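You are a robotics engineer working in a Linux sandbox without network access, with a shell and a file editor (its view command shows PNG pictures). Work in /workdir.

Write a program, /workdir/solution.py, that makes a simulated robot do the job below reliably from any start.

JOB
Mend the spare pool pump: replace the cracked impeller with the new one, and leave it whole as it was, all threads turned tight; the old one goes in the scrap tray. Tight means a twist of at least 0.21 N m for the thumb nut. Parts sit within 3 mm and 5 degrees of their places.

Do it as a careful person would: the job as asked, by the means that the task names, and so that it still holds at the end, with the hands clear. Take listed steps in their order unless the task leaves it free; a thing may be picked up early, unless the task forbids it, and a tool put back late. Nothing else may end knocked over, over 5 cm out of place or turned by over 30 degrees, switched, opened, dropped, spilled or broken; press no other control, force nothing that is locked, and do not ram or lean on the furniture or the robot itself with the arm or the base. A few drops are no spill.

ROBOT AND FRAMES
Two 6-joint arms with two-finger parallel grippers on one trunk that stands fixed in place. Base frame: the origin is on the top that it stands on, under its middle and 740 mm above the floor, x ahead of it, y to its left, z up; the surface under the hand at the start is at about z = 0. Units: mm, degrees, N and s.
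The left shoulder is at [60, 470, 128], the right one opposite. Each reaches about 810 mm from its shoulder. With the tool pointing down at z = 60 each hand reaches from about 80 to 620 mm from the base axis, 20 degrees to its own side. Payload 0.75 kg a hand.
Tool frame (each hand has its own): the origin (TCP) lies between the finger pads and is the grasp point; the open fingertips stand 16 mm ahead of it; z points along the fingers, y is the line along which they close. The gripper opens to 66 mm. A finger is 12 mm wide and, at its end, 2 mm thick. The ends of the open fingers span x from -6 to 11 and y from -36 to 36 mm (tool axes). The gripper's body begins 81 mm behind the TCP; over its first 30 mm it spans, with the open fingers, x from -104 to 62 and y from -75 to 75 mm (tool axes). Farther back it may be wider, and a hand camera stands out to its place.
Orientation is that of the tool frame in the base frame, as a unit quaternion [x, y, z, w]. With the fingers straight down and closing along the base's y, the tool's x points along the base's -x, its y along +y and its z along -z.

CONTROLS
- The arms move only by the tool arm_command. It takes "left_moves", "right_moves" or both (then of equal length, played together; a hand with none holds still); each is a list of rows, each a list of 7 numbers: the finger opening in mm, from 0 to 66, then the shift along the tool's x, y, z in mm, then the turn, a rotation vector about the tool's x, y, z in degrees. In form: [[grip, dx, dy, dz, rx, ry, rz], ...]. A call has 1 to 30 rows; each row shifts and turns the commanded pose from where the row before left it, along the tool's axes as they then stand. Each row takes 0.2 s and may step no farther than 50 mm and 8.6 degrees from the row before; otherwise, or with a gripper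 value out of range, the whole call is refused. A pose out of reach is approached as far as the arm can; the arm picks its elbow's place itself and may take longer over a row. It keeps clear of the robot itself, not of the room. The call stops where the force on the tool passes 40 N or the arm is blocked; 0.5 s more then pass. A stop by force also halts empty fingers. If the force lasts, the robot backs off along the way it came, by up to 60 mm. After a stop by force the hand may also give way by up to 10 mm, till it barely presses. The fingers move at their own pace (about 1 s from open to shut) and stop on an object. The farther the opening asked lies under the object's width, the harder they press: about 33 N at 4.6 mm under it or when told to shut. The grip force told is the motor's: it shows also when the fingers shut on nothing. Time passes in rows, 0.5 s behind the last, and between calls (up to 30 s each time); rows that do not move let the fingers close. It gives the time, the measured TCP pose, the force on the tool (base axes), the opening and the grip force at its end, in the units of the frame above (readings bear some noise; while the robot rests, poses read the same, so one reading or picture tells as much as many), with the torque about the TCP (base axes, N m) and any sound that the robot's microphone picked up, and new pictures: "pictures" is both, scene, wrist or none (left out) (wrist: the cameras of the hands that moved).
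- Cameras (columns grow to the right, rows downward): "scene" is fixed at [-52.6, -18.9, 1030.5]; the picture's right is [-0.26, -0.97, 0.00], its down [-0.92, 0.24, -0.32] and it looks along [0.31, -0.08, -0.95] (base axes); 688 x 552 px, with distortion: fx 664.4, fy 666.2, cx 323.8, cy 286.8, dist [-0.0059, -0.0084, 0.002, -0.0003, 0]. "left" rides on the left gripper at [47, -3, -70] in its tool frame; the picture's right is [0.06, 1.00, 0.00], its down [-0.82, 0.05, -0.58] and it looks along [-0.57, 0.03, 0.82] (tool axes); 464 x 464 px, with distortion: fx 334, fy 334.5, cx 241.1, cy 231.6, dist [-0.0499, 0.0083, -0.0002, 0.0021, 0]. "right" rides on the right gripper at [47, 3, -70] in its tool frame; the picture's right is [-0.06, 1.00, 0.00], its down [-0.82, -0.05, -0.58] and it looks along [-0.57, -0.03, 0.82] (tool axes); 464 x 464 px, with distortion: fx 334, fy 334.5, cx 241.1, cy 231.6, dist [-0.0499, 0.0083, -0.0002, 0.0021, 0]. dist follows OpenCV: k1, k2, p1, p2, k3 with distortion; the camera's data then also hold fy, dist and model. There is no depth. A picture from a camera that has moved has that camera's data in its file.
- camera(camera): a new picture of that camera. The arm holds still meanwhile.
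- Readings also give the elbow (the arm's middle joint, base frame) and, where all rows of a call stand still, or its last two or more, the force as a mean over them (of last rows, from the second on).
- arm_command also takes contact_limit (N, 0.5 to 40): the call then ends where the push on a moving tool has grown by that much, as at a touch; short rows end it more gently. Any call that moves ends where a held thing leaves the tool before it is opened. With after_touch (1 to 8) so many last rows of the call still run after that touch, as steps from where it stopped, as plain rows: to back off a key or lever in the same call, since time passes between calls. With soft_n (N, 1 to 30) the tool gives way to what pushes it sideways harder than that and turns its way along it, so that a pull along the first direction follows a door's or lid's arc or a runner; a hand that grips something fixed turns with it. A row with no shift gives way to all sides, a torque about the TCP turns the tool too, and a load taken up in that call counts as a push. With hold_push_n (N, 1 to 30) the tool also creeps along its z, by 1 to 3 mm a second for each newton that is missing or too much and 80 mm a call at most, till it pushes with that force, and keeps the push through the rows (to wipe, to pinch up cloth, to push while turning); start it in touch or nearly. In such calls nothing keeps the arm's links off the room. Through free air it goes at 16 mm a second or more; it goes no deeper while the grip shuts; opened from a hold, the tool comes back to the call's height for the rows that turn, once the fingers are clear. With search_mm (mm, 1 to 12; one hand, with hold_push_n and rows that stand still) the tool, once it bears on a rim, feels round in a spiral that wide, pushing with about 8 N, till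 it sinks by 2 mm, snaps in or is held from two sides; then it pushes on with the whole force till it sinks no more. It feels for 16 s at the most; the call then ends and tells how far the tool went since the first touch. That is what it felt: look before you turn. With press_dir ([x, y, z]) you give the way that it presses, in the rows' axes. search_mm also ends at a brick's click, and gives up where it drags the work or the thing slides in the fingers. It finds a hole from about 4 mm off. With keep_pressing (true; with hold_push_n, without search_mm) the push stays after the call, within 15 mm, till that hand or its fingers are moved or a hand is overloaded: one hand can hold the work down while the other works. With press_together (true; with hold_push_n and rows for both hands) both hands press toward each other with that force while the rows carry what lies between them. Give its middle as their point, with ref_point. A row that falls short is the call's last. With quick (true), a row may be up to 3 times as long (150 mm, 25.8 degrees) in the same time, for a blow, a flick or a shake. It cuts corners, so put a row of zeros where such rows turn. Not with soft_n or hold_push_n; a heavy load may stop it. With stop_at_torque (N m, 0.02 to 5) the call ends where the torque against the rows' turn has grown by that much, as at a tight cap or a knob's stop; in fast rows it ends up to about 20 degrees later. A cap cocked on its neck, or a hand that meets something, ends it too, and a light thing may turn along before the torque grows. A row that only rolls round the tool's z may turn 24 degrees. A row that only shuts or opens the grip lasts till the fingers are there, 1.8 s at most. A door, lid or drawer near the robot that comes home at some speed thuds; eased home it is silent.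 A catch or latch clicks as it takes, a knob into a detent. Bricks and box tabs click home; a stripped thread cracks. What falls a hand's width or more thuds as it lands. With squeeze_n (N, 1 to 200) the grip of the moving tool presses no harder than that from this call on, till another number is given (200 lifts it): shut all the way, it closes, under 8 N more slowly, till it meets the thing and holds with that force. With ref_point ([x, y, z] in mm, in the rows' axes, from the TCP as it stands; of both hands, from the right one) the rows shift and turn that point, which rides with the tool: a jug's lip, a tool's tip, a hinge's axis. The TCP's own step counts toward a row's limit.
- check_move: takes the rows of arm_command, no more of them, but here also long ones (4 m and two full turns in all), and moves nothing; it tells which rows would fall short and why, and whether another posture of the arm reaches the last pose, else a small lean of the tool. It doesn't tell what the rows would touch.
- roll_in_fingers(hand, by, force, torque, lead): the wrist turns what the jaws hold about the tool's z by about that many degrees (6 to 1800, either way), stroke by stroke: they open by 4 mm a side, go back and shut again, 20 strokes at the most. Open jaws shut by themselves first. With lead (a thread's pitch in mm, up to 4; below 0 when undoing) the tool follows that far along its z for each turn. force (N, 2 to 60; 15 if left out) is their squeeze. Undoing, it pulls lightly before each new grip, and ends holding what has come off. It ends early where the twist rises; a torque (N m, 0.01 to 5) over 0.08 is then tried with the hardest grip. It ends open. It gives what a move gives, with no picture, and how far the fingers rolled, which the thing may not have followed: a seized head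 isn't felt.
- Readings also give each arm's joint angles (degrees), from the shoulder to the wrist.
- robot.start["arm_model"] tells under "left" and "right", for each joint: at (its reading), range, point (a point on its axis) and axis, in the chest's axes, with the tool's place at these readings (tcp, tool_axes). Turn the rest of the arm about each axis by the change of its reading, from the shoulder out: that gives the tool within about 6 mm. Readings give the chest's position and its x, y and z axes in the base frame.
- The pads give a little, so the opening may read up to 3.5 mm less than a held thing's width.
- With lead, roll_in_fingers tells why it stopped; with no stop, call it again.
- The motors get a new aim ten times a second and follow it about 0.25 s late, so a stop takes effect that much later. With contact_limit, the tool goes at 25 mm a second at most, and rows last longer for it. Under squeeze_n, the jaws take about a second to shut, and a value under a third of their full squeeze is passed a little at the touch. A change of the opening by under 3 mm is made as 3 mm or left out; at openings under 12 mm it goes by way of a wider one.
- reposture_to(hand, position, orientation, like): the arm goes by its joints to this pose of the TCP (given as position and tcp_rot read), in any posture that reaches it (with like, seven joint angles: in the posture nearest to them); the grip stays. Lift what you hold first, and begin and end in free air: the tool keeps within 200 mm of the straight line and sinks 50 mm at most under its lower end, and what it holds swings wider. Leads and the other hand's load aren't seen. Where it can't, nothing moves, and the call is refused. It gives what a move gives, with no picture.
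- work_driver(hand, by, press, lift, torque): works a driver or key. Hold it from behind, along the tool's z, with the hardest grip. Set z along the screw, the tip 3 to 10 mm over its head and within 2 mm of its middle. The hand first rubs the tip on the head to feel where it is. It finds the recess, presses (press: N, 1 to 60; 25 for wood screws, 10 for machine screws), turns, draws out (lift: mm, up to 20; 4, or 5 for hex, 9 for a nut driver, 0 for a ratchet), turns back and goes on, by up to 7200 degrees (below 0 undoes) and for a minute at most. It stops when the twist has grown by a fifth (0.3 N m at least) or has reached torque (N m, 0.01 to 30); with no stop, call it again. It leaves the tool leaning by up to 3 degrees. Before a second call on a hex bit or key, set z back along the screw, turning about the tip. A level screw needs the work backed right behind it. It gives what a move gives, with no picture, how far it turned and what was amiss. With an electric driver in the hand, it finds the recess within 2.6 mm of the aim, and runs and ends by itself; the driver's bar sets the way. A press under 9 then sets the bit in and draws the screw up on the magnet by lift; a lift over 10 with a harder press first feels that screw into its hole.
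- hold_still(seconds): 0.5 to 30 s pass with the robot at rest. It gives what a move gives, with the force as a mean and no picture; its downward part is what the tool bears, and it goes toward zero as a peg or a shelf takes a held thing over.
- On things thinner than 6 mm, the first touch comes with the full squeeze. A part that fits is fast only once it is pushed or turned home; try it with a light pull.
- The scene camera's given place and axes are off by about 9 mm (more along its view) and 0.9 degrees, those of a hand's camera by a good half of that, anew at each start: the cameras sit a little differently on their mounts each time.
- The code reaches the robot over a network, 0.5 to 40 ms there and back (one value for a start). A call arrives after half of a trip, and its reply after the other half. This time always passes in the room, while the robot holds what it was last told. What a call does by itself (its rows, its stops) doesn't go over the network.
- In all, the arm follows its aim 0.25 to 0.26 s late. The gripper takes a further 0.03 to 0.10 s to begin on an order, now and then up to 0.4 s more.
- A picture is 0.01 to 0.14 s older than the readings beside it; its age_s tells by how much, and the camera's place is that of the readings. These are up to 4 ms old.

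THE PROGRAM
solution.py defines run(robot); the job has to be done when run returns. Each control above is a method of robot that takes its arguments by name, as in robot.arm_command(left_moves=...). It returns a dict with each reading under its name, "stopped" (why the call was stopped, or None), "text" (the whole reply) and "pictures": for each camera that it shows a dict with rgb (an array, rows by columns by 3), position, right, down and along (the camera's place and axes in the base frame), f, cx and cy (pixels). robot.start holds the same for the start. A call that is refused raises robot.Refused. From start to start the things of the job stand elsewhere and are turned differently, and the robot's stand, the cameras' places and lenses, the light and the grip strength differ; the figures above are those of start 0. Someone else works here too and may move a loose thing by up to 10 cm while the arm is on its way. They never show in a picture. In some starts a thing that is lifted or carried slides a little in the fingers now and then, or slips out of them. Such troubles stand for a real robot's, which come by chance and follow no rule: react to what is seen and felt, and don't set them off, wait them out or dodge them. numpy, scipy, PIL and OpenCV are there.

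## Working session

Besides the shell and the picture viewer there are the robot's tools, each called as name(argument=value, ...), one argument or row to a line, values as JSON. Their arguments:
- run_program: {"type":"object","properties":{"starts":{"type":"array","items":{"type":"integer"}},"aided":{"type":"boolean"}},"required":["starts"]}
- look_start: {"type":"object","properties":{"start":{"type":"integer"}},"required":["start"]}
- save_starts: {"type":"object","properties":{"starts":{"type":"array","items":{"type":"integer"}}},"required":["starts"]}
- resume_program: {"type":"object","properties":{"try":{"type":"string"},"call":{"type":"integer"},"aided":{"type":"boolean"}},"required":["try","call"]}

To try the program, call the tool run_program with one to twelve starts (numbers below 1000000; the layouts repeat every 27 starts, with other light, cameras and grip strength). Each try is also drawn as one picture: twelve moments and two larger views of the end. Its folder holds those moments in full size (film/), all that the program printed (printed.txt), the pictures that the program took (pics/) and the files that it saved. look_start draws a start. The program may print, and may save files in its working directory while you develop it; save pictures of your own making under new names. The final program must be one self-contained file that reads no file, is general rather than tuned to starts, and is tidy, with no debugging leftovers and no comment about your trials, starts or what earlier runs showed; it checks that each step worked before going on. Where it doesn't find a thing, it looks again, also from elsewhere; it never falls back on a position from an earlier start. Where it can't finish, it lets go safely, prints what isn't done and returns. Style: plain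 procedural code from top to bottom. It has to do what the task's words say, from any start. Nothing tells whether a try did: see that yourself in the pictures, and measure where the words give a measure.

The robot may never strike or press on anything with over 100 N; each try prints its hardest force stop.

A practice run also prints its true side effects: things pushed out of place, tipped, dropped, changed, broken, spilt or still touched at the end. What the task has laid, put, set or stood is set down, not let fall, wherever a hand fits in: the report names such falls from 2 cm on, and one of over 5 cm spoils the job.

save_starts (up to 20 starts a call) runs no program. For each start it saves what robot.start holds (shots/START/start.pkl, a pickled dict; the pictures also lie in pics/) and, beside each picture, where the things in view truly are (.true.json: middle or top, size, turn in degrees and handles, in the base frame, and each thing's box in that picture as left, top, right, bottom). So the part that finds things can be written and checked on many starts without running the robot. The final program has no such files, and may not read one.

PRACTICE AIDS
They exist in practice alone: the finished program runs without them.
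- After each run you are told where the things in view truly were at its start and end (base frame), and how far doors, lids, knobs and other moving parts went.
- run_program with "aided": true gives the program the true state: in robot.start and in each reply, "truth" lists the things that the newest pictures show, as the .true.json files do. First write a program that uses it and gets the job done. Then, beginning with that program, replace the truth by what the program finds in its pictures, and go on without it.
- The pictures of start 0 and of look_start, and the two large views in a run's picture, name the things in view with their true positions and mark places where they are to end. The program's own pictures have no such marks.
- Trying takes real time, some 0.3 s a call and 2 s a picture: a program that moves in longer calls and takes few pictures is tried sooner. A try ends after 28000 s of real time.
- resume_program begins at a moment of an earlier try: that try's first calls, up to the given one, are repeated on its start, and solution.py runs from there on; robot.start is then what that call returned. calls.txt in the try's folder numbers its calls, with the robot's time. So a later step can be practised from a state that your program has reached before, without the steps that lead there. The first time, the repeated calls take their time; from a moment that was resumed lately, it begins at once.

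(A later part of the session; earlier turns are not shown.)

```bash
cd /workdir/dev; cat p2_calib.py
```

```text
# ---------------------------------------------------------------- cameras

def make_view(picture, hand=None):
    """A picture with its camera's data; that of a hand also with the arm's readings and corrections."""
    u, _, vt = np.linalg.svd(np.array([picture["right"], picture["down"], picture["along"]], float).T)
    view = {"rgb": np.asarray(picture["rgb"]), "at": np.array(picture["position"], float), "rot": u @ vt,
            "lens": np.array([[picture["f"], 0, picture["cx"]], [0, picture.get("fy", picture["f"]), picture["cy"]],
                              [0, 0, 1]], float),
            "dist": np.array(picture.get("dist", np.zeros(5)), float), "hand": hand}
    if hand:
        view["q"], view["opening"] = read_joints(hand), opening(hand)
        point, rot = forward(hand, view["q"])
        view["read_at"], view["read_rot"] = rot.T @ (view["at"] - point), rot.T @ view["rot"]
        view = corrected(view, ARM[hand]["offset"], ARM[hand]["shift"], ARM[hand]["mount"])
    return view


def corrected(view, offset, shift, mount):
    point, rot = forward(view["hand"], view["q"] + offset)
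    return dict(view, tcp=point + shift, tool=rot, at=point + shift + rot @ (view["read_at"] + mount[:3]),
                rot=rot @ to_matrix(mount[3:]) @ view["read_rot"])


def look(robot, hand, tag=""):
    """A picture from a hand at rest."""
    view = make_view(set_grip(robot, hand, ARM[hand]["grip"], pictures="wrist")["pictures"][hand], hand)
    keep(view, tag)  # DEV
    return view


def project(view, points):
    local = (np.asarray(points, float) - view["at"]) @ view["rot"]
    depth = np.maximum(local[..., 2], 1e-3)
    x, y = np.clip(local[..., 0] / depth, -2, 2), np.clip(local[..., 1] / depth, -2, 2)
    k1, k2, p1, p2, k3 = view["dist"]
    r2 = x * x + y * y
    radial = 1 + r2 * (k1 + r2 * (k2 + r2 * k3))
    bent = np.stack([x * radial + 2 * p1 * x * y + p2 * (r2 + 2 * x * x),
                     y * radial + p1 * (r2 + 2 * y * y) + 2 * p2 * x * y], -1)
    return bent * np.diag(view["lens"])[:2] + view["lens"][:2, 2]


def rays(view, pixels):
    flat = cv2.undistortPoints(np.array(pixels, float).reshape(-1, 1, 2), view["lens"], view["dist"])[:, 0]
    return np.c_[flat, np.ones(len(flat))] @ view["rot"].T


def on_level(view, pixels, z):
    """Where the pixels' rays meet the level z."""
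    ray = rays(view, pixels) if len(pixels) else np.zeros((0, 3))
    return view["at"] + ray * ((z - view["at"][2]) / np.minimum(ray[:, 2:], -1e-3))


def sample(image, pixels):
    return map_coordinates(image, [pixels[..., 1], pixels[..., 0]], order=1, mode="nearest")


def inside(view, pixels, border=2):
    rows, columns = view["rgb"].shape[:2]
    return np.all((pixels >= border) & (pixels <= [columns - 1 - border, rows - 1 - border]), -1)


def brightness(view):
    return view["rgb"].astype(np.float32).mean(2)


def redness(view):
    rgb = cv2.GaussianBlur(view["rgb"].astype(np.float32), (0, 0), 0.7)
    return (rgb[..., 0] - np.maximum(rgb[..., 1], rgb[..., 2])) / (rgb[..., 0] + 25)


def red_patches(view, z):
    """The pixels at the middle of the red patches that would be of a nut's size on the level z."""
    _, _, stats, middles = cv2.connectedComponentsWithStats((redness(view) > 0.33).astype(np.uint8))
    areas = stats[:, 4] * ((on_level(view, middles, z) - view["at"]) @ view["rot"][:, 2] / view["lens"][0, 0]) ** 2
    return middles[(areas > 250) & (areas < 1800)]


def nut_holes(view):
    """The pixels at the middle of the holes in the red nuts' tops."""
    red = gaussian_filter(view["rgb"][..., 0].astype(np.float32) - view["rgb"][..., 1:].max(2), 0.6)
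    filled = cv2.morphologyEx(red, cv2.MORPH_CLOSE, cv2.getStructuringElement(cv2.MORPH_ELLIPSE, (31, 31)))
    count, labels, stats, _ = cv2.connectedComponentsWithStats(((red < 0.6 * filled) & (filled > 45)).astype(np.uint8))
    is_red, found = redness(view) > 0.33, []
    for label in range(1, count):
        left, top, width, height, area = stats[label]
        if not 12 < area < 700 or max(width, height) > 32:
            continue
        hole = cv2.dilate((labels == label).astype(np.uint8), np.ones((5, 5), np.uint8))
        ring = cv2.dilate(hole, np.ones((5, 5), np.uint8)) > hole
        level = np.median(red[ring])
        if is_red[ring].mean() < 0.97 or np.percentile(red[ring], 4) < 0.75 * level or \
                not inside(view, np.array([[left, top], [left + width, top + height]]), 3).all():
            continue
        weight = np.clip((0.85 * level - red) / (0.3 * level), 0, 1) * hole
        rows, columns = np.nonzero(weight)
        found.append(np.average(np.c_[columns, rows], axis=0, weights=weight[rows, columns]))
    return np.array(found).reshape(-1, 2)


# ---------------------------------------------------------------- calibration

STUD_SPACING, NUT_TOP = 45.6, 211.0


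def studs(centre, yaw, z):
    corners = STUD_SPACING * np.array([[-1, 1, 0], [1, 1, 0], [1, -1, 0], [-1, -1, 0]])
    return at_height(centre, z) + corners @ rot_z(yaw).T


def finger_corner(side, width):
    return np.array([-1.52, side * (width / 2 - 0.1), FINGERTIP])


def finger_corners(views):
    """The pixels of the open fingertips' far corners, from the outline that all views have in common."""
    view = views[0]
    grey = gaussian_filter(np.log(np.max([brightness(v) for v in views], axis=0) + 15), 0.7)
    slope = np.gradient(grey)
    found = []
    for side in (-1, 1):
        corner = finger_corner(side, view["opening"])
        tip, inner = corner + [10, 0, 0], corner + [-3.5, 0.8 * side, -25]
        pixels = project(view, view["tcp"] + np.array([corner, tip, inner]) @ view["tool"].T)
        edges = []
        for end in pixels[1:]:
            along = (end - pixels[0]) / length(end - pixels[0])
            outward = np.array([along[1], -along[0]]) * np.sign(-side * along[1])
            edges.append((pixels[0] + np.linspace(0.15, 0.8, 16)[:, None] * (end - pixels[0]), outward))
        shifts = np.stack(np.meshgrid(np.arange(-60, 61), np.arange(-60, 61)), -1).reshape(-1, 2)
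        scores = []
        for points, outward in edges:
            rise = gaussian_filter(slope[1] * outward[0] + slope[0] * outward[1], 1.5)
            scores.append(np.sqrt(np.maximum(sample(rise, points + shifts[:, None]), 0)).mean(1))
        shift = shifts[np.argmax(scores[0] * scores[1])]
        lines = []
        for points, outward in edges:
            steps = np.arange(-7, 7.01, 0.25)
            profile = sample(np.exp(grey), (points + shift)[:, None] + steps[:, None] * outward)
            low, high = profile[:, :4].mean(1, keepdims=True), profile[:, -4:].mean(1, keepdims=True)
            share = np.clip(((profile - low) / np.maximum(high - low, 1) - 0.25) / 0.5, 0, 1)
            crossing = points + shift + (7.125 - 0.25 * share.sum(1))[:, None] * outward
            dx, dy, x, y = cv2.fitLine(crossing.astype(np.float32), cv2.DIST_L1, 0, 1e-3, 1e-3).ravel()
            lines.append(np.cross([x, y, 1], [x + dx, y + dy, 1.0]))
        meeting = np.cross(*lines)
        found.append(meeting[:2] / meeting[2])
    return np.array(found)


def viewing_pose(hand, target, tilt, turn, distance, above=0.14):
    """A pose from which the target shows in the upper half of the picture, clear of the fingers."""
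    rot = facing(hand, target, tilt) @ rot_z(turn)
    sight = rot @ (np.array([-0.57, 0, 0.82]) + above * np.array([0.82, 0, 0.58]))
    return target - distance * sight / length(sight) - rot @ [47, 0, -70], rot


def look_from(robot, hand, target, tilt, turn, distance, lowest):
    """A picture of the target, with the hand tilted further if the arm needs that; None if it is out of reach."""
    for extra in np.arange(0, 50, 2.5):
        point, rot = viewing_pose(hand, target, tilt + extra, turn * SIDE[hand], distance)
        point[2] = max(point[2], lowest)
        if reaches(hand, point, rot, 2):
            swing(robot, hand, point, rot)
            return look(robot, hand, "round")
    return None


def overhead_pose(hand, spot, z):
    """A pose from which the camera looks straight down, over the spot or as near to it as the arm gets."""
    for share in np.linspace(1, 0.3, 36):
        point = at_height(SHOULDER[hand][:2] + share * (spot[:2] - SHOULDER[hand][:2]), z)
        rot = facing(hand, point, 35) @ rot_z(160 * SIDE[hand])
        if reaches(hand, point, rot, 2):
            break
    return point, rot


def find_pump(robot, hand):
    """Looks down from place after place for red nuts at three corners of their square; gives the view, the
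    square's middle and its turn."""
    spots = [np.array([x, y * SIDE[hand]], float) for x, y in ((300, 60), (400, 180), (200, -60), (420, -60), (220, 250))]
    for spot in ([JOB["pump"]] if "pump" in JOB else []) + spots:
        swing(robot, hand, *overhead_pose(hand, spot, 390))
        view = look(robot, hand, "pump")
        view["holes"] = red_patches(view, NUT_TOP - 3)
        found = on_level(view, view["holes"], NUT_TOP)
        for one, other in combinations(found, 2):
            centre, yaw = at_height((one + other) / 2, 0), wrap(bearing(one - other) - 45, 90)
            if np.sum(np.linalg.norm(found[:, None] - studs(centre, yaw, NUT_TOP), axis=2).min(0) < 16) >= 3:
                return view, centre, yaw
    raise Trouble("the %s hand's camera doesn't find the pump" % hand)


def paired(view, nuts, slack, gate):
    """Which nuts a view's holes belong to, if all of them may be off together by slack; and their pixels."""
    gaps = nuts - on_level(view, view["holes"], NUT_TOP)[:, None]
    shifts = sorted([np.zeros(3)] + [gap for gap in gaps.reshape(-1, 3) if length(gap) < slack], key=length)
    gaps = max((np.linalg.norm(gaps - shift, axis=2) for shift in shifts), key=lambda rest: np.sum(rest < gate))
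    near = gaps.min(1) < gate
    return gaps.argmin(1)[near], view["holes"][near]


def fit_arm(hand, views, corners, pump_known):
    """Fits the joints' offsets, the camera's mount and the pump's place to the nuts and fingertips seen."""
    arm = ARM[hand]
    spread = np.r_[1, 0.4, 0.5, 3, 1.5, 3, [6] * 3, [6] * 3, [0.5] * 3, [1e-3 if pump_known else 200] * 3]

    def model(x):
        nuts = studs(JOB["pump"] + [x[15], x[16], 0], JOB["yaw"] + x[17], NUT_TOP)
        return [corrected(view, x[:6], x[6:9], x[9:15]) for view in views], nuts

    def misses(x, pairs):
        seen, nuts = model(x)
        out = [(project(view, nuts[which]) - pixels).ravel() for view, (which, pixels) in zip(seen, pairs)]
        if corners is not None:
            tips = np.array([finger_corner(side, views[0]["opening"]) for side in (-1, 1)])
            out.append((project(seen[0], seen[0]["tcp"] + tips @ seen[0]["tool"].T) - corners).ravel())
        return np.concatenate(out + [0.3 * x / spread])

    x = np.r_[arm["offset"], arm["shift"], arm["mount"], 0, 0, 0]
    for slack, gate, scale in ((100 if len(views) == 1 else 60, 20, 8), (0, 12, 1), (0, 3, 0.4)):
        seen, nuts = model(x)
        pairs = [paired(view, nuts, slack, gate) for view in seen]
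        x = least_squares(misses, x, args=(pairs,), loss="soft_l1", f_scale=scale, x_scale=np.minimum(spread, 5)).x
    count = sum(len(which) for which, _ in pairs)
    rest = misses(x, pairs)[:-len(x)]
    note("fit", hand, count, "off", x[:6], "shift", x[6:9], "mount", x[9:15], "pump", x[15:], "med", np.median(np.abs(rest)), "max", np.abs(rest).max(initial=0), "tips", rest[-4:])  # DEV
    arm["offset"], arm["shift"], arm["mount"] = x[:6], x[6:9], x[9:15]
    JOB["pump"], JOB["yaw"] = JOB["pump"] + [x[15], x[16], 0], JOB["yaw"] + x[17]
    return count, float(np.median(np.abs(rest))) if count else 99.0


def calibrate(robot, hand):
    """Looks at the four nuts from several sides and learns where this hand and its camera truly are; gives the
    views."""
    arm, pump_known = ARM[hand], "housing" in PARTS
    arm["offset"], arm["shift"], arm["mount"] = np.zeros(6), np.zeros(3), np.zeros(6)
    view, centre, yaw = find_pump(robot, hand)
    if not pump_known:
        JOB["pump"], JOB["yaw"] = centre, yaw
    fit_arm(hand, [view], None, pump_known)
    views = [dict(view, holes=nut_holes(view))]
    for station in ((10, 110, 220), (22, 55, 190), (0, 35, 175), (28, 0, 180), (0, -35, 175), (22, -55, 190),
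                    (5, -100, 190), (10, 0, 200), (5, 90, 180)):
        view = look_from(robot, hand, at_height(JOB["pump"], NUT_TOP), *station, 270)
        if view:
            views.append(dict(view, holes=nut_holes(view)))
        if len(views) in (2, 4):
            fit_arm(hand, views, None, pump_known)
    count, rest = fit_arm(hand, views, finger_corners(views), pump_known)
    if count < 14 or rest > 0.8:
        raise Trouble("the %s hand's camera can't make out the nuts" % hand)
    return [corrected(view, arm["offset"], arm["shift"], arm["mount"]) for view in views]
```

```bash
cd /workdir/dev; cat p3_parts.py
```

```text
# ---------------------------------------------------------------- the parts and how they are seen

def ring(radius, z, centre=(0, 0), start=0, end=360):
    angles = np.radians(np.linspace(start, end, int(max(radius * (end - start) / 150, 14)), endpoint=False))
    return at_height(centre, z) + radius * np.c_[np.cos(angles), np.sin(angles), 0 * angles]


def line(start, end):
    return np.linspace(start, end, int(length(np.subtract(end, start)) / 3) + 2)


def vane_edge(side):
    radii = np.linspace(15, 37.5, 13)
    angles = np.radians(115.7 - 2.57 * (radii - 25) - 0.0016 * (radii - 25) ** 2)
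    middle = np.c_[radii * np.cos(angles), radii * np.sin(angles), np.full(len(radii), 12.2)]
    normal = np.cross(np.gradient(middle, axis=0), UP)
    return middle + 1.5 * side * normal / np.linalg.norm(normal, axis=1, keepdims=True)


def repeated(curves, count):
    return [curve @ rot_z(360 * i / count).T for i in range(count) for curve in curves]


def shape(name, curves, solids, **facts):
    """A kind of part, from its foot's middle: its edges and its upright cylinders (x, y, radius, top)."""
    tangents = np.concatenate([np.gradient(curve, axis=0, edge_order=2) for curve in curves])
    solids = np.array(solids, float)
    return dict(facts, name=name, points=np.concatenate(curves), solids=solids, height=solids[:, 3].max(),
                tangents=tangents / np.linalg.norm(tangents, axis=1, keepdims=True),
                radius=(np.hypot(solids[:, 0], solids[:, 1]) + solids[:, 2]).max())


# period: the turn after which its edges look the same; fits: that after which it fits its seat again;
# grip, width: the height and width of its hold; foot, entry: its foot's height when seated and when it first
# meets its guides; likeness: the agreement from which a match counts.
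BOSSES = STUD_SPACING * np.array([[-1, 1], [1, 1], [1, -1], [-1, -1]])
NUT = shape("nut", [ring(14.6, 19, end=180), ring(14.6, 19, start=180), ring(3.2, 19)], [(0, 0, 14.6, 19)],
            period=1, fits=1, grip=15, width=29, foot=192, entry=202, likeness=0.3)
IMPELLER = shape("impeller", [ring(9.5, 31.3), ring(11.55, 29.2), ring(40.1, 3.1)]
                 + repeated([vane_edge(-1), vane_edge(1)], 6), [(0, 0, 40.1, 3.1), (0, 0, 11.55, 29.2)],
                 period=60, fits=60, grip=24, width=23, foot=142, entry=163, likeness=0.42)
DIFFUSER = shape("diffuser", [ring(14.85, 46.3), ring(19.7, 46.3), ring(46, 25.9)]
                 + repeated([line((25, side, 28.5), (42, side, 28.5)) for side in (-0.9, 0.9)], 12),
                 [(0, 0, 46, 25.9), (0, 0, 19.7, 46.3)],
                 period=30, fits=360, grip=40, width=40, foot=138, entry=160, likeness=0.3)
HOUSING = shape("housing", [ring(15.9, 86), ring(23.8, 86)]
                + repeated([ring(54.4, 53.7, start=-34, end=36), ring(3.65, 53.7, BOSSES[1]),
                            ring(8.8, 53.7, BOSSES[1], -80, 170)], 4),
                [(0, 0, 54.4, 53.7), (0, 0, 23.8, 86), (-66, 0, 17, 49)] + [(x, y, 8.8, 53.7) for x, y in BOSSES],
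                period=90, fits=360, grip=69, width=48, foot=138, entry=202, likeness=0.3)
TRAY = shape("tray", repeated([line((half, -52, 30), (half, 52, 30)) for half in (62, 65)], 4), [(0, 0, 86, 30)],
             period=90, grip=30, likeness=0.6)


def tones(view):
    """The picture with its dark tones stretched."""
    return np.sqrt(view["rgb"].astype(np.float32) + 6)


def behind_fingers(view, points):
    """Which points the hand's own fingers hide or touch in the picture."""
    camera = (view["at"] - view["tcp"]) @ view["tool"]
    ray = (points - view["at"]) @ view["tool"]
    hidden = np.zeros(points.shape[:-1], bool)
    for back in (-1, 2, 6, 11, 17, 24, 32, 41, 50, 60):
        share = (FINGERTIP - back - camera[2]) / np.maximum(ray[..., 2], 1e-3)
        x, y = camera[0] + share * ray[..., 0], np.abs(camera[1] + share * ray[..., 1]) - view["opening"] / 2
        hidden |= (share < 1.05) & (y > -1) & (y < 5 + 0.36 * back) & (x > -3.5 - 0.36 * back) & (x < 11 + 0.4 * back)
    return hidden


def in_sight(view, kind, at, rot):
    """Which of a part's edge points the picture shows."""
    points = at + kind["points"] @ rot.T
    seen = inside(view, project(view, points), 5) & ~behind_fingers(view, points)
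    ray = (view["at"] - at) @ rot - kind["points"]
    for x, y, radius, top in kind["solids"]:
        rise = (top - kind["points"][:, 2]) / ray[:, 2]
        nearest = np.sum(([x, y] - kind["points"][:, :2]) * ray[:, :2], 1) / (np.sum(ray[:, :2] ** 2, 1) + 1e-9)
        passing = kind["points"][:, :2] + np.clip(nearest, 0, np.maximum(rise, 0))[:, None] * ray[:, :2] - [x, y]
        seen &= (rise < 1e-4) | (np.linalg.norm(passing, axis=1) > radius - 0.1)
    return seen


def flattened(view, image, at, rot, half, cell):
    """The image as it lies on a square round a point, with the mask of what the picture shows of it."""
    steps = cell * np.arange(-half, half + 1)
    points = at + steps[None, :, None] * rot[:, 0] + steps[:, None, None] * rot[:, 1]
    pixels = project(view, points).astype(np.float32)
    coarse = points[::4, ::4]
    ahead = (coarse - view["at"]) @ view["rot"][:, 2] > 0.6 * np.linalg.norm(coarse - view["at"], axis=2)
    clear = np.repeat(np.repeat(ahead & ~behind_fingers(view, coarse), 4, 0), 4, 1)[:len(steps), :len(steps)]
    return cv2.remap(image, pixels[..., 0], pixels[..., 1], cv2.INTER_LINEAR), clear & inside(view, pixels)


def match(view, kind, at, rot, within, turns, taken=()):
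    """Slides and turns a part's outline in its plane, not onto the taken places; gives the best agreement
    (0 to 1), place and rotation."""
    cell = 1.0 if within < 40 else 1.4
    size, span = int(kind["radius"] / cell) + 3, int(within / cell)
    blur = 0.45 * cell * view["lens"][0, 0] / length(at + rot[:, 2] * kind["height"] - view["at"])
    image, scores = cv2.GaussianBlur(tones(view), (0, 0), max(blur, 0.5)), np.zeros((len(turns), 2 * span + 1, 2 * span + 1))
    for z in np.unique(kind["points"][:, 2]):
        flat, clear = flattened(view, image, at + z * rot[:, 2], rot, size + span, cell)
        dy, dx = np.gradient(flat, axis=(0, 1))
        weight = clear / ((dx * dx + dy * dy).sum(2) + 0.06)
        fields = [cv2.GaussianBlur(field.sum(2) * weight.astype(np.float32), (0, 0), 0.5)
                  for field in (dy * dy - dx * dx, -2 * dx * dy)]
        level = kind["points"][:, 2] == z
        for score, turn in zip(scores, turns):
            spots = np.round(kind["points"][level] @ rot_z(turn).T / cell).astype(int) + size
            angles = 2 * (np.arctan2(kind["tangents"][level, 1], kind["tangents"][level, 0]) + np.radians(turn))
            for field, share in zip(fields, (np.cos(angles), np.sin(angles))):
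                pattern = np.zeros((2 * size + 1, 2 * size + 1), np.float32)
                np.add.at(pattern, (spots[:, 1], spots[:, 0]), share)
                score += cv2.matchTemplate(field, pattern, cv2.TM_CCORR)
    columns, rows = np.meshgrid(*[cell * np.arange(-span, span + 1)] * 2)
    for x, y, _ in [(place - at) @ rot for place in taken]:
        scores[:, np.hypot(columns - x, rows - y) < 25] = 0
    turn, row, column = np.unravel_index(scores.argmax(), scores.shape)
    return (scores.max() / len(kind["points"]), at + cell * rot @ [column - span, row - span, 0],
            rot @ rot_z(turns[turn]))


def edge_gaps(view, image, kind, at, rot, window):
    """For the edge points in sight: the nearest edge in the picture, the way across it and its strength."""
    seen = np.flatnonzero(in_sight(view, kind, at, rot))
    points = at + kind["points"][seen] @ rot.T
    pixels = project(view, points)
    along = project(view, points + 0.1 * kind["tangents"][seen] @ rot.T) - pixels
    across = along[:, ::-1] * [1, -1] / np.linalg.norm(along, axis=1, keepdims=True)
    steps = np.arange(-2 * window - 1, 2 * window + 1.01, 0.5)
    probes = pixels[:, None] + steps[:, None] * across[:, None]
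    slope = np.linalg.norm([np.gradient(sample(image[..., c], probes), 0.5, axis=1) for c in range(3)], axis=0)
    before, here, after = slope[:, :-2], slope[:, 1:-1], slope[:, 2:]
    merit = np.where((here >= before) & (here > after), np.sqrt(here) * np.exp(-0.5 * (steps[1:-1] / window) ** 2), 0)
    best = np.arange(len(seen)), merit.argmax(1)
    offset = steps[1:-1][best[1]] + 0.25 * (after[best] - before[best]) / np.maximum(
        2 * here[best] - before[best] - after[best], 1e-6)
    strength = np.where(merit[best] > 0, here[best] ** 2 / (here[best] ** 2 + 0.04), 0)
    return seen, pixels + np.clip(offset, steps[0], steps[-1])[:, None] * across, across, strength


def refine(view, kind, at, rot, axes, spread):
    """Fits a part's pose to the picture's edges. It may shift along and turn about the axes by about spread;
    also gives the share of its outline in sight that lies on edges."""
    image, x = cv2.GaussianBlur(tones(view), (0, 0), 0.8), np.zeros(6)
    pivot = at + kind["grip"] * rot[:, 2]
    per_mm = view["lens"][0, 0] / length(pivot - view["at"])

    def pose(x):
        turned = to_matrix(axes @ x[3:]) @ rot
        return pivot + axes @ x[:3] - kind["grip"] * turned[:, 2], turned

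    def gaps(x, seen, edges, across):
        moved, turned = pose(x)
        return np.sum((project(view, moved + kind["points"][seen] @ turned.T) - edges) * across, 1)

    def misses(x, seen, edges, across, strength):
        return np.r_[gaps(x, seen, edges, across) * strength, x / spread]

    for window in (1.2, 1.0, 0.7, 0.5, 0.4):
        found = edge_gaps(view, image, kind, *pose(x), max(window * per_mm, 1.0))
        if len(found[0]) < 12:
            return at, rot, 0.0
        x = least_squares(misses, x, args=found, loss="cauchy", f_scale=max(0.4 * window * per_mm, 0.5),
                          x_scale=np.minimum(spread, 1), max_nfev=8).x
    return *pose(x), float(np.mean((np.abs(gaps(x, *found[:3])) < max(0.35 * per_mm, 0.8)) * found[3]))


def track(view, kind, at, rot):
    """The pose of a part between the fingers, which may have slid or swung from the supposed one, and the share
    of its outline that lies on edges. From so near, a nut's and the housing's spin doesn't show."""
    spins = kind not in (NUT, HOUSING)
    spread, turns = np.array([3, 1.5, 3, 1, 3, 3 if spins else 0.01]), np.arange(-6, 7, 3) if spins else [0]
    axes = np.c_[np.cross(view["tool"][:, 1], -rot[:, 2]), view["tool"][:, 1], -rot[:, 2]]
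    best = refine(view, kind, at, rot, axes, spread)
    for slides, swings in (([0], [0]), ([0, 4, 8, 12], [-16, -8, 0, 8, 16])):
        starts = [(at + kind["grip"] * (rot - turned)[:, 2] - slide * UP, turned) for slide in slides
                  for turned in [to_matrix(swing * view["tool"][:, 1]) @ rot for swing in swings]]
        for _, place, turned in sorted((match(view, kind, *start, 8, turns) for start in starts), key=lambda m: -m[0])[:4]:
            found = refine(view, kind, place, turned, axes, spread)
            if found[2] > best[2] + 0.03:
                best = found
        if best[2] > 0.72:
            break
    return best
```

```bash
cd /workdir/dev; cat p4_plan.py p5_handle.py
```

```text
# ---------------------------------------------------------------- room to move

MAP_CELL, MAP_HALF = 5.0, 130
MAP = np.stack(np.meshgrid(*[MAP_CELL * np.arange(-MAP_HALF, MAP_HALF + 1)] * 2), -1)
CLEAR_HEIGHT = 262.0
PAD = np.array([3.5, 0, 7.0])


def map_table(view):
    """Marks where a view shows bare table, which is its commonest light colour."""
    flat, clear = flattened(view, cv2.medianBlur(view["rgb"], 5), np.zeros(3), np.eye(3), MAP_HALF, MAP_CELL)
    colour = np.log(flat + 8.0) @ np.array([[1, 0, -1], [1, -2, 1], [1 / 3] * 3]).T
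    light = clear & (colour[..., 2] > np.percentile(colour[clear, 2], 75) - 0.5)
    bare = clear & np.all(np.abs(colour - np.median(colour[light], 0)) < [0.075, 0.06, 0.45], -1)
    JOB["bare"] = JOB.get("bare", False) | (cv2.morphologyEx(bare.astype(np.uint8), cv2.MORPH_OPEN, np.ones((7, 7))) > 0)
    JOB["seen"] = JOB.get("seen", False) | clear


def finish_map():
    """Works out how far each spot is from the bare table's border, and from things that have no model."""
    known, bare = np.zeros(MAP.shape[:2], bool), JOB["bare"].copy()
    for x, y, radius, _ in obstacles():
        known |= np.linalg.norm(MAP - [x, y], axis=2) < radius + 12
    bare |= np.linalg.norm(MAP - PARTS["new impeller"]["at"][:2], axis=2) < IMPELLER["radius"] + 15
    strange = cv2.morphologyEx((JOB["seen"] & ~bare & ~known).astype(np.uint8), cv2.MORPH_OPEN, np.ones((8, 8)))
    JOB["free"] = MAP_CELL * distance_transform_edt(cv2.morphologyEx(bare.astype(np.uint8), cv2.MORPH_CLOSE, np.ones((3, 3))))
    JOB["strange"] = MAP_CELL * distance_transform_edt(strange == 0)


def on_map(name, points):
    return sample(JOB[name], points[..., :2] / MAP_CELL + MAP_HALF)


def obstacles(*skipped):
    """The pump, the robot's stand and the parts on the table as upright cylinders (x, y, radius, top)."""
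    fixed = [(*JOB["pump"][:2], 88, 145), (*JOB["pump"][:2], 78, 215), (0, 0, 40, 900)]
    fixed += [(*shoulder[:2], *size) for shoulder in SHOULDER.values() for size in ((110, 30), (60, 220))]
    fixed += JOB.get("blocked", [])
    return np.array(fixed + [(*part["at"][:2], part["kind"]["radius"], part["kind"]["height"])
                             for name, part in PARTS.items() if part["where"] == "table" and name not in skipped])


def arm_balls(hand, point, rot, width):
    """Balls (x, y, z, radius) that hold the open fingers, the gripper, its camera, the wrist and the forearm."""
    balls = np.array([(4, side * (width / 2 + out), z, radius) for side in (-1, 1)
                      for out, z, radius in ((2, 10, 7), (5, -8, 14), (8, -40, 28))]
                     + [(0, y, -91, 27) for y in (-56, -19, 19, 56)] + [(0, 0, z, 42) for z in (-130, -170, -210)]
                     + [(53, 0, -81, 20), (-50, 0, -118, 44), (-90, 0, -118, 44)], float)
    a = inverse(hand, point, rot) * SENSE[hand]
    back = -(rot_z(a[0]) @ rot_y(a[1] + a[2]))[:, 2]
    forearm = point - HAND * rot[:, 2] + np.outer([60, 120, 180, 240], back)
    return np.r_[np.c_[point + balls[:, :3] @ rot.T, balls[:, 3]], np.c_[forearm, [36] * 4]]


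def raised(hand, point, rot, z):
    """The pose at the height z over a point, leaned outward as far as the arm needs."""
    across = np.cross(point - SHOULDER[hand], UP)
    for lean in np.arange(0, 60, 1.5):
        leaned = to_matrix(across / length(across) * lean) @ rot
        if reaches(hand, at_height(point, z), leaned, -3):
            return at_height(point, z), leaned
    raise Trouble("a place is out of the %s arm's reach" % hand)


def ascent(hand, point, rot, z, step=30.0):
    """The poses on the way straight up to the height z."""
    return [raised(hand, point, rot, level)
            for level in np.linspace(point[2], z, int(np.ceil(max(z - point[2], 0) / step)) + 1)[1:]]


def rise(robot, hand, height, step=8.0):
    point, rot = planned_pose(hand)
    return play(robot, hand, [joints_for(hand, *pose) for pose in ascent(hand, point, rot, point[2] + height, step)])


def clear_height(kind):
    """How high the hand carries a part of this kind."""
    return max(CLEAR_HEIGHT, 228.0 + kind["grip"])


def awkwardness(hand, name, point, rot, *skipped):
    """Grows as the hand, at a part on the table or on its way up from there, comes near other things."""
    kind = PARTS[name]["kind"]
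    if not (reaches(hand, point, rot, 6) and reaches(hand, point + 40 * UP, rot, 2)):
        return np.inf
    try:
        poses = [(point, rot)] + ascent(hand, point, rot, clear_height(kind), 90)
    except Trouble:
        return np.inf
    balls, things = np.concatenate([arm_balls(hand, *pose, kind["width"] + 16) for pose in poses]), obstacles(name, *skipped)
    aside = np.maximum(np.linalg.norm(balls[:, None, :2] - things[:, :2], axis=2) - things[:, 2], 0)
    room = (np.hypot(aside, np.maximum(balls[:, None, 2] - things[:, 3], 0)) - balls[:, 3:]).min()
    low = balls[balls[:, 2] - balls[:, 3] < 270]
    strange = (on_map("strange", low) + 0.15 * low[:, 2] - low[:, 3]).min()
    return (max(30 - room, 0) / 8) ** 2 + (max(40 - strange, 0) / 14) ** 2


def travel(robot, hand, point, rot, clear=CLEAR_HEIGHT):
    """Goes straight up to the clear height, across, and straight down to the pose."""
    up, down = ascent(hand, *planned_pose(hand), clear), ascent(hand, point, rot, clear)[::-1] + [(point, rot)]
    up, down = [joints_for(hand, *pose) for pose in up], [joints_for(hand, *pose) for pose in down]
    if play(robot, hand, up + joint_path(hand, (up or [ARM[hand]["q"]])[-1], down[0]) + down[1:])["stopped"]:
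        raise Trouble("the %s hand was stopped on its way" % hand)


def go_home(robot, hand):
    home = np.array([300.0, 470 * SIDE[hand], 330])
    if length(planned_pose(hand)[0] - home) > 40:
        travel(robot, hand, home, DOWN)


def other(hand):
    return "right" if hand == "left" else "left"


# ---------------------------------------------------------------- holds and places

def hold_for(kind, heading, tilt, pad=PAD):
    """A part's pose in the tool's frame, for fingers that lean by tilt toward a heading of the part."""
    rot = (rot_z(heading) @ rot_y(-tilt) @ DOWN).T
    return pad - kind["grip"] * rot[:, 2], rot


def tool_for(at, rot, hold):
    """The tool's pose at which a held part has this pose."""
    tool = rot @ hold[1].T
    return at - tool @ hold[0], tool


def turned_to(hand, at, rot, hold, turn=0.0, period=1e-6):
    """A part's pose, spun by whole periods so that the hand is turned from its outward heading by about turn."""
    off = wrap(bearing(-tool_for(at, rot, hold)[1][:, 0]) - bearing(at - SHOULDER[hand]) - turn)
    return at, rot_z(wrap(off, period) - off) @ rot


def seat_strain(hand, name, hold):
    """How badly a hold suits the way between the part's seat and the end of its guides."""
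    kind = PARTS[name]["kind"]
    at, rot = turned_to(hand, *PARTS[name]["seat"], hold, period=kind["fits"])
    point, tool = tool_for(at, rot, hold)
    if not (reaches(hand, point, tool, 4) and reaches(hand, point + (kind["entry"] + 14 - kind["foot"]) * UP, tool, 4)):
        return np.inf
    if kind is IMPELLER and tool[2, 2] > -np.cos(np.radians(17)):
        return np.inf
    return (wrap(bearing(-tool[:, 0]) - bearing(at - SHOULDER[hand])) / 25) ** 2


def best_hold(hand, name, to_seat):
    """The hold by which a hand best takes a part from where it is, and how awkward that is."""
    part, best = PARTS[name], (np.inf, None)
    tilts, pad = (0, 5, 10, 15, 20, 25, 30), PAD
    if part["kind"] is NUT and to_seat:
        tilt, pad, _ = nut_grip(hand, name)
        tilts, to_seat = (tilt,), False
    outward = bearing(part["at"] - SHOULDER[hand]) - bearing(part["rot"][:, 0])
    for tilt in tilts:
        for turn in sorted(range(-170, 171, 10), key=abs):
            hold, cost = hold_for(part["kind"], outward + turn, tilt, pad), tilt / 6 + abs(turn) / 120
            if cost < best[0] and (to_seat or part["where"] == "pump"):
                cost += seat_strain(hand, name, hold)
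            if cost < best[0] and part["where"] != "pump":
                cost += awkwardness(hand, name, *tool_for(part["at"], part["rot"], hold))
            if cost < best[0]:
                best = cost, hold
    return best


def best_turn(hand, name, at, *skipped):
    """The upright pose at a spot in which the held part is best set down, and how awkward that is."""
    hold = PARTS[name]["hold"]
    poses = [(abs(turn) / 120, turned_to(hand, at, np.eye(3), hold, turn)) for turn in range(-150, 151, 25)]
    return min(((cost + awkwardness(hand, name, *tool_for(*pose, hold), *skipped), pose) for cost, pose in poses),
               key=lambda choice: choice[0])


def parking_place(hand, name, taker):
    """A pose on the bare table for the held part, apart from all else, where the taker can get it again.
    Small parts go into small gaps, and the ground that both hands reach stays free where it can."""
    radius, things = PARTS[name]["kind"]["radius"], obstacles(name)
    spots = MAP[::2, ::2].reshape(-1, 2)
    gaps = np.linalg.norm(spots[:, None] - things[:, :2], axis=2) - things[:, 2] - radius
    room = np.minimum(on_map("free", spots) + 10 - radius, gaps.min(1))
    reach = {one: np.linalg.norm(spots - SHOULDER[one][:2], axis=1) for one in SIDE}
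    cost = (np.maximum(40 - room, 0) / 15) ** 2 + room / 150 + np.linalg.norm(spots - JOB["pump"][:2], axis=1) / 300
    cost += (np.maximum(175 - np.linalg.norm(spots, axis=1), 0) / 25) ** 2 + (np.maximum(110 - spots[:, 0], 0) / 25) ** 2
    cost += (np.maximum(190 - np.linalg.norm(spots - JOB["pump"][:2], axis=1), 0) / 20) ** 2
    for one in {hand, taker}:
        cost += (np.maximum(reach[one] - (470 if hand == taker else 530), 0) / 25) ** 2 + (np.maximum(240 - reach[one], 0) / 25) ** 2
    cost += 1.0 * (hand == taker) * (reach[other(hand)] < 560 + radius)
    best = (np.inf, None)
    for i in np.argsort(np.where(room > 15, cost, np.inf))[:150]:
        if cost[i] < best[0] - 0.2 and room[i] > 15:
            extra, pose = best_turn(hand, name, at_height(spots[i], 0))
            best = min(best, (cost[i] + extra, pose), key=lambda choice: choice[0])
    note("parking", name, best[0], best[1] and best[1][0])  # DEV
    if best[0] > 60:
        raise Trouble("there is no room to put down the " + name)
    return best[1]


# ---------------------------------------------------------------- finding parts

SURVEY = [(190, 40), (340, 150), (200, 270), (330, 430)]


def add_part(name, kind, where, at=(0, 0, 0), yaw=0.0):
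    PARTS[name] = {"kind": kind, "where": where, "at": np.array(at, float), "rot": rot_z(yaw)}
    if where == "pump":
        PARTS[name]["seat"] = PARTS[name]["at"], PARTS[name]["rot"]


def sight(view, name, within, around=None):
    """Looks for a standing part near its last known place, or round another, and for a part on the pump all
    along its guides; takes the pose, if it is there."""
    part, kind = PARTS[name], PARTS[name]["kind"]
    at, rot = part["at"] if around is None else at_height(around, 0), rot_z(bearing(part["rot"][:, 0]))
    taken = [one["at"] for one in PARTS.values() if one is not part and one["kind"] is kind and one["where"] == "table"]
    if kind is NUT and around is not None:
        spots = [at_height(spot, 0) for spot in on_level(view, red_patches(view, 16), 16)]
        spots = [spot for spot in spots if on_map("free", spot[None])[0] > 0 and all(length(spot - t) > 20 for t in taken)]
        if not spots:
            return False
        at, within = min(spots, key=lambda spot: length(spot - part["at"])), 8
    count, places = max(int(kind["period"] / 3.7), 1), [at]
    if part["where"] == "pump":
        places, within = [at_height(part["seat"][0], z) for z in np.arange(kind["foot"], kind["entry"] + 4, 3)], 4
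    turns = wrap(np.arange(count) * kind["period"] / count, kind["period"])
    score, at, rot = max((match(view, kind, place, rot, within, turns, taken) for place in places), key=lambda m: m[0])
    lean = 0.01 if kind is NUT or around is not None else 0.5
    at, rot, quality = refine(view, kind, at, rot, np.eye(3), np.array([2, 2, 1.5, lean, lean, 0.01 if kind is NUT else 3]))
    note("sight", name, "score", score, "q", quality, at, bearing(rot[:, 0]), np.degrees(rot[:2, 2]), "moved", at - part["at"], dev_truth(name, at))  # DEV
    if score < kind["likeness"] or quality < 0.5 or (kind is NUT and not is_red(view, at, rot)):
        return False
    part["at"], part["rot"] = at, rot
    return True


def is_red(view, at, rot):
    points = at + ring(9, 19) @ rot.T
    return np.median(sample(redness(view), project(view, points))) > 0.3


def turn_to_pipe(views, part):
    """Spins the housing's supposed pose by quarter turns, so that its pipe lies where the views are darkest."""
    shades = np.full((len(views), 4), 0.4)
    for row, view in zip(shades, views):
        green = view["rgb"][..., 1].astype(np.float32)
        for quarter in range(4):
            points = np.array([(-x, y, 40) for x in (68, 74) for y in (-6, 0, 6)]) @ rot_z(90 * quarter).T
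            points = part["at"] + points @ part["rot"].T
            pixels = project(view, points)
            if inside(view, pixels).all() and not behind_fingers(view, points).any():
                row[quarter] = sample(green, pixels).mean() / np.percentile(green, 75)
    note("pipe", shades.mean(0))  # DEV
    part["rot"] = part["rot"] @ rot_z(90 * int(shades.mean(0).argmin()))


def look_down(robot, hand, spot):
    """A picture of the table round a spot, which shows beyond the fingers."""
    go_home(robot, other(hand))
    ARM[hand]["grip"] = 66.0
    toward = SHOULDER[hand][:2] - spot[:2]
    travel(robot, hand, *overhead_pose(hand, spot[:2] + toward / length(toward) * min(70, length(toward) - 220), 320))
    return look(robot, hand, "down")


def survey(robot, hand):
    """Maps this hand's side of the table and looks there for the new impeller and the tray."""
    for x, y in SURVEY:
        travel(robot, hand, *overhead_pose(hand, np.array([x, y * SIDE[hand]], float), 320))
        view = look(robot, hand, "survey")
        map_table(view)
        for name, part in PARTS.items():
            if part["where"] == "lost" and sight(view, name, 260, view["at"]):
                part["where"] = "table"


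def nearer_hand(spot):
    return "left" if spot[1] > 0 else "right"


def search(robot, name):
    """Looks for a part from above: round its last known place, then all over the table."""
    part = PARTS[name]
    last, first = part["at"][:2], nearer_hand(part["at"])
    spots = [(first, last + shift) for shift in ([0, 0], [70, 70], [-70, -70], [70, -70], [-70, 70])]
    spots += [(hand, np.array([x, y * SIDE[hand]], float)) for hand in (first, other(first))
              for x, y in ((200, -20), (400, -20), (420, 220), (220, 200), (400, 420))]
    for hand, spot in spots:
        view = look_down(robot, hand, spot)
        if sight(view, name, 260, view["at"]):
            if part["kind"] is HOUSING:
                turn_to_pipe([view], part)
            part["where"] = "table"
            return
    raise Trouble("the %s can't be found" % name)


# ---------------------------------------------------------------- taking and putting down

def lose(name, why):
    PARTS[name]["where"] = "lost"
    raise Trouble("the %s %s" % (name, why))


def holds(hand, name):
    return -3.3 < opening(hand) - PARTS[name]["kind"]["width"] < 3 and ARM[hand]["grip"] == 0


def held_pose(hand, name):
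    point, tool = true_pose(hand)
    at, rot = PARTS[name]["hold"]
    return point + tool @ at, tool @ rot


def over(hand, name, hold):
    """The pose in which the fingertips are clear above a part."""
    part, kind = PARTS[name], PARTS[name]["kind"]
    point, tool = tool_for(part["at"], part["rot"], hold)
    return raised(hand, point, tool, point[2] + kind["height"] - kind["grip"] + 22)


def hover(robot, hand, name, hold):
    """Brings the open fingers above a part's supposed place; tells whether it is there."""
    go_home(robot, other(hand))
    ARM[hand]["grip"] = PARTS[name]["kind"]["width"] + 15.0
    travel(robot, hand, *over(hand, name, hold))
    return sight(look(robot, hand, "hover"), name, 12)


def come_round(robot, hand, name, hold):
    """Brings the open fingers round a part, checking from just above and from there that it is in its place."""
    part, kind = PARTS[name], PARTS[name]["kind"]
    supposed = part["rot"]
    if not hover(robot, hand, name, hold):
        lose(name, "isn't where it was")
    if length(to_vector(supposed.T @ part["rot"])) > 9:
        raise Trouble("the %s has been turned" % name)
    glide(robot, hand, *over(hand, name, hold), 6)
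    settle(robot, hand, *over(hand, name, hold), 1.5, 2)
    if glide(robot, hand, *tool_for(part["at"], part["rot"], hold), 5)["stopped"] or lag(hand)[2] > 8:
        lose(name, "or something else is under the fingertips")
    at, rot, quality = track(look(robot, hand, "around"), kind, part["at"], part["rot"])
    note("around", name, "q", quality, at - part["at"], to_vector(rot @ part["rot"].T))  # DEV
    if quality < 0.5 or length(at - part["at"]) > 7:
        lose(name, "isn't between the fingers")
    part["at"], part["rot"] = at, rot_z(bearing(rot[:, 0]))
    if part["where"] == "pump" and not part.get("measured"):
        part["seat"] = part["at"], part["rot"]
    part["measured"] = True
    settle(robot, hand, *tool_for(part["at"], part["rot"], hold), 0.9, 3)


def close_on(robot, hand, name, hold):
    set_grip(robot, hand, 0)
    note("closed", name, opening(hand), lag(hand), NOW[hand + "_grip_force"])  # DEV
    if not holds(hand, name):
        lose(name, "isn't in the grip")
    PARTS[name]["hold"], ARM[hand]["held"] = hold, name


def pick(robot, hand, name, to_seat=False):
    """Takes a part from the table, or off the pump, and lifts it clear."""
    part, kind = PARTS[name], PARTS[name]["kind"]
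    cost, hold = best_hold(hand, name, to_seat)
    note("PICK", hand, name, cost)  # DEV
    if cost > 60:
        raise Trouble("the %s hand can't get at the %s" % (hand, name))
    come_round(robot, hand, name, hold)
    close_on(robot, hand, name, hold)
    clear = kind["entry"] + 2 if part["where"] == "pump" else part["at"][2] + 6
    for pull in range(4):
        if held_pose(hand, name)[0][2] < clear and holds(hand, name):
            rise(robot, hand, clear + 6 - held_pose(hand, name)[0][2] if pull == 0 else 6, 4)
            note("lifted", opening(hand), lag(hand), NOW[hand + "_ft_force"])  # DEV
    if holds(hand, name) and held_pose(hand, name)[0][2] < clear:
        raise Trouble("the %s doesn't come away" % name)
    part["where"] = "hand"
    check_hold(robot, hand, name)


def check_hold(robot, hand, name):
    """Measures how the part sits in the fingers."""
    part, kind = PARTS[name], PARTS[name]["kind"]
    view = look(robot, hand, "held")
    if not holds(hand, name):
        raise Trouble("the %s has slipped out" % name)
    at, rot, quality = track(view, kind, *held_pose(hand, name))
    hold = view["tool"].T @ (at - view["tcp"]), view["tool"].T @ rot
    note("hold", name, "q", quality, hold[0] + kind["grip"] * hold[1][:, 2], "d", hold[0] - part["hold"][0], to_vector(hold[1] @ part["hold"][1].T), "at", at, bearing(rot[:, 0]), dev_truth(name, at))  # DEV
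    if quality > 0.45:
        part["hold"] = hold


def lower(robot, hand, depth, press=3.5):
    """Goes down by depth in short stages, or until the hand has stalled and is held back by press."""
    count = max(int(np.ceil(depth / 3.5)), 1)
    for _ in range(count):
        before = true_pose(hand)[0][2]
        shift_by(robot, hand, -UP * depth / count, 2)
        note("  lower", true_pose(hand)[0], lag(hand), NOW[hand + "_ft_force"])  # DEV
        if NOW["stopped"] or (lag(hand)[2] > press and before - true_pose(hand)[0][2] < 1.5):
            break


def relax(robot, hand, keep=0.5):
    """Takes the push off what the hand rests on."""
    point, rot = planned_pose(hand)
    glide(robot, hand, at_height(point, true_pose(hand)[0][2] - keep), rot, 3)


def let_go(robot, hand, name, where):
    """Opens the fingers and lifts them clear of the part."""
    part, kind = PARTS[name], PARTS[name]["kind"]
    at, rot = held_pose(hand, name)
    part["at"], part["rot"], part["where"] = at, rot_z(bearing(rot[:, 0])), where
    del ARM[hand]["held"]
    set_grip(robot, hand, kind["width"] + 15)
    rise(robot, hand, kind["height"] - kind["grip"] + 22)


def set_down(robot, hand, name, at, rot):
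    """Stands the held part at a pose on the table, and looks that it stands there."""
    part, kind = PARTS[name], PARTS[name]["kind"]
    travel(robot, hand, *tool_for(at + 40 * UP, rot, part["hold"]), clear_height(kind))
    check_hold(robot, hand, name)
    glide(robot, hand, *tool_for(at + 37 * UP, rot, part["hold"]), 5)
    settle(robot, hand, *tool_for(at + 37 * UP, rot, part["hold"]), 2.5, 2)
    lower(robot, hand, 27, 7.5)
    if held_pose(hand, name)[0][2] - at[2] < 17:
        lower(robot, hand, 27)
    if not holds(hand, name) or held_pose(hand, name)[0][2] - at[2] > 7:
        JOB.setdefault("blocked", []).append((*at[:2], 20, 40))
        raise Trouble("the %s doesn't come down on its place" % name)
    relax(robot, hand)
    let_go(robot, hand, name, "table")
    if not sight(look(robot, hand, "parked"), name, 12):
        lose(name, "doesn't stand where it was put")


def park(robot, hand, name, taker=None):
    set_down(robot, hand, name, *parking_place(hand, name, taker or hand))


def fetch(robot, hand, name, to_seat=False):
    """Gets a part from the table into this hand; from an awkward spot, either hand first moves it to a better one."""
    cost = best_hold(hand, name, to_seat)[0]
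    if cost > 8:
        easier, mover = min((best_hold(one, name, False)[0], one) for one in SIDE)
        if easier + 4 < cost:
            pick(robot, mover, name)
            park(robot, mover, name, hand)
    pick(robot, hand, name, to_seat)


# ---------------------------------------------------------------- fitting parts to the pump

PROBES = [np.zeros(3)] + [radius * rot_z(angle)[:, 0] for radius, count in ((1.2, 6), (2.4, 10))
                          for angle in np.arange(count) * 360 / count]


def feel_in(robot, hand, name, at, rot, start, goal):
    """Lowers the held part over a pose from the height start until its foot is under the height goal; where it
    lands on something, tries round about."""
    part, kind = PARTS[name], PARTS[name]["kind"]
    for i, probe in enumerate(PROBES[:7] if kind is HOUSING else PROBES):
        spin = rot_z((0, 1, -1)[i % 3] * 70 / kind["radius"] * (kind is not NUT))
        point, tool = tool_for(at_height(at + probe, start), spin @ rot, part["hold"])
        glide(robot, hand, point, tool, 4)
        settle(robot, hand, point, tool, 0.5, 4)
        lower(robot, hand, start - goal + 7, 7 if kind is IMPELLER else 4.5)
        foot = held_pose(hand, name)[0][2]
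        note("probe", name, i, "foot", foot, lag(hand), dev_truth(name, at))  # DEV
        if not holds(hand, name):
            break
        if foot < goal:
            return
        start = min(foot + 3.5, start)
        glide(robot, hand, *tool_for(at_height(at + probe, start), spin @ rot, part["hold"]), 3)
        if i % 4 == 3:
            check_hold(robot, hand, name)
    raise Trouble("the %s doesn't go in" % name)


def fit(robot, hand, name):
    """Brings the held impeller, diffuser or housing to its seat, and looks that it sits there."""
    part, kind = PARTS[name], PARTS[name]["kind"]
    at, rot = turned_to(hand, *part["seat"], part["hold"], period=kind["fits"])
    travel(robot, hand, *tool_for(at_height(at, kind["entry"] + 13), rot, part["hold"]), clear_height(kind))
    check_hold(robot, hand, name)
    feel_in(robot, hand, name, at, rot, kind["entry"] + 4, at[2] + 2)
    relax(robot, hand)
    let_go(robot, hand, name, "pump")


def sits(robot, hand, name):
    """Looks from just above whether a part is in its seat."""
    part, kind = PARTS[name], PARTS[name]["kind"]
    seen = sight(look(robot, hand, "fitted"), name, 4)
    off, turn = part["at"] - part["seat"][0], bearing(part["rot"][:, 0]) - bearing(part["seat"][1][:, 0])
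    note("FITTED", name, seen, off, wrap(turn, kind["fits"]), np.degrees(part["rot"][:2, 2]))  # DEV
    return seen and length(off[:2]) < 2.5 and off[2] < 1.6 and abs(wrap(turn, kind["fits"])) < 4
```

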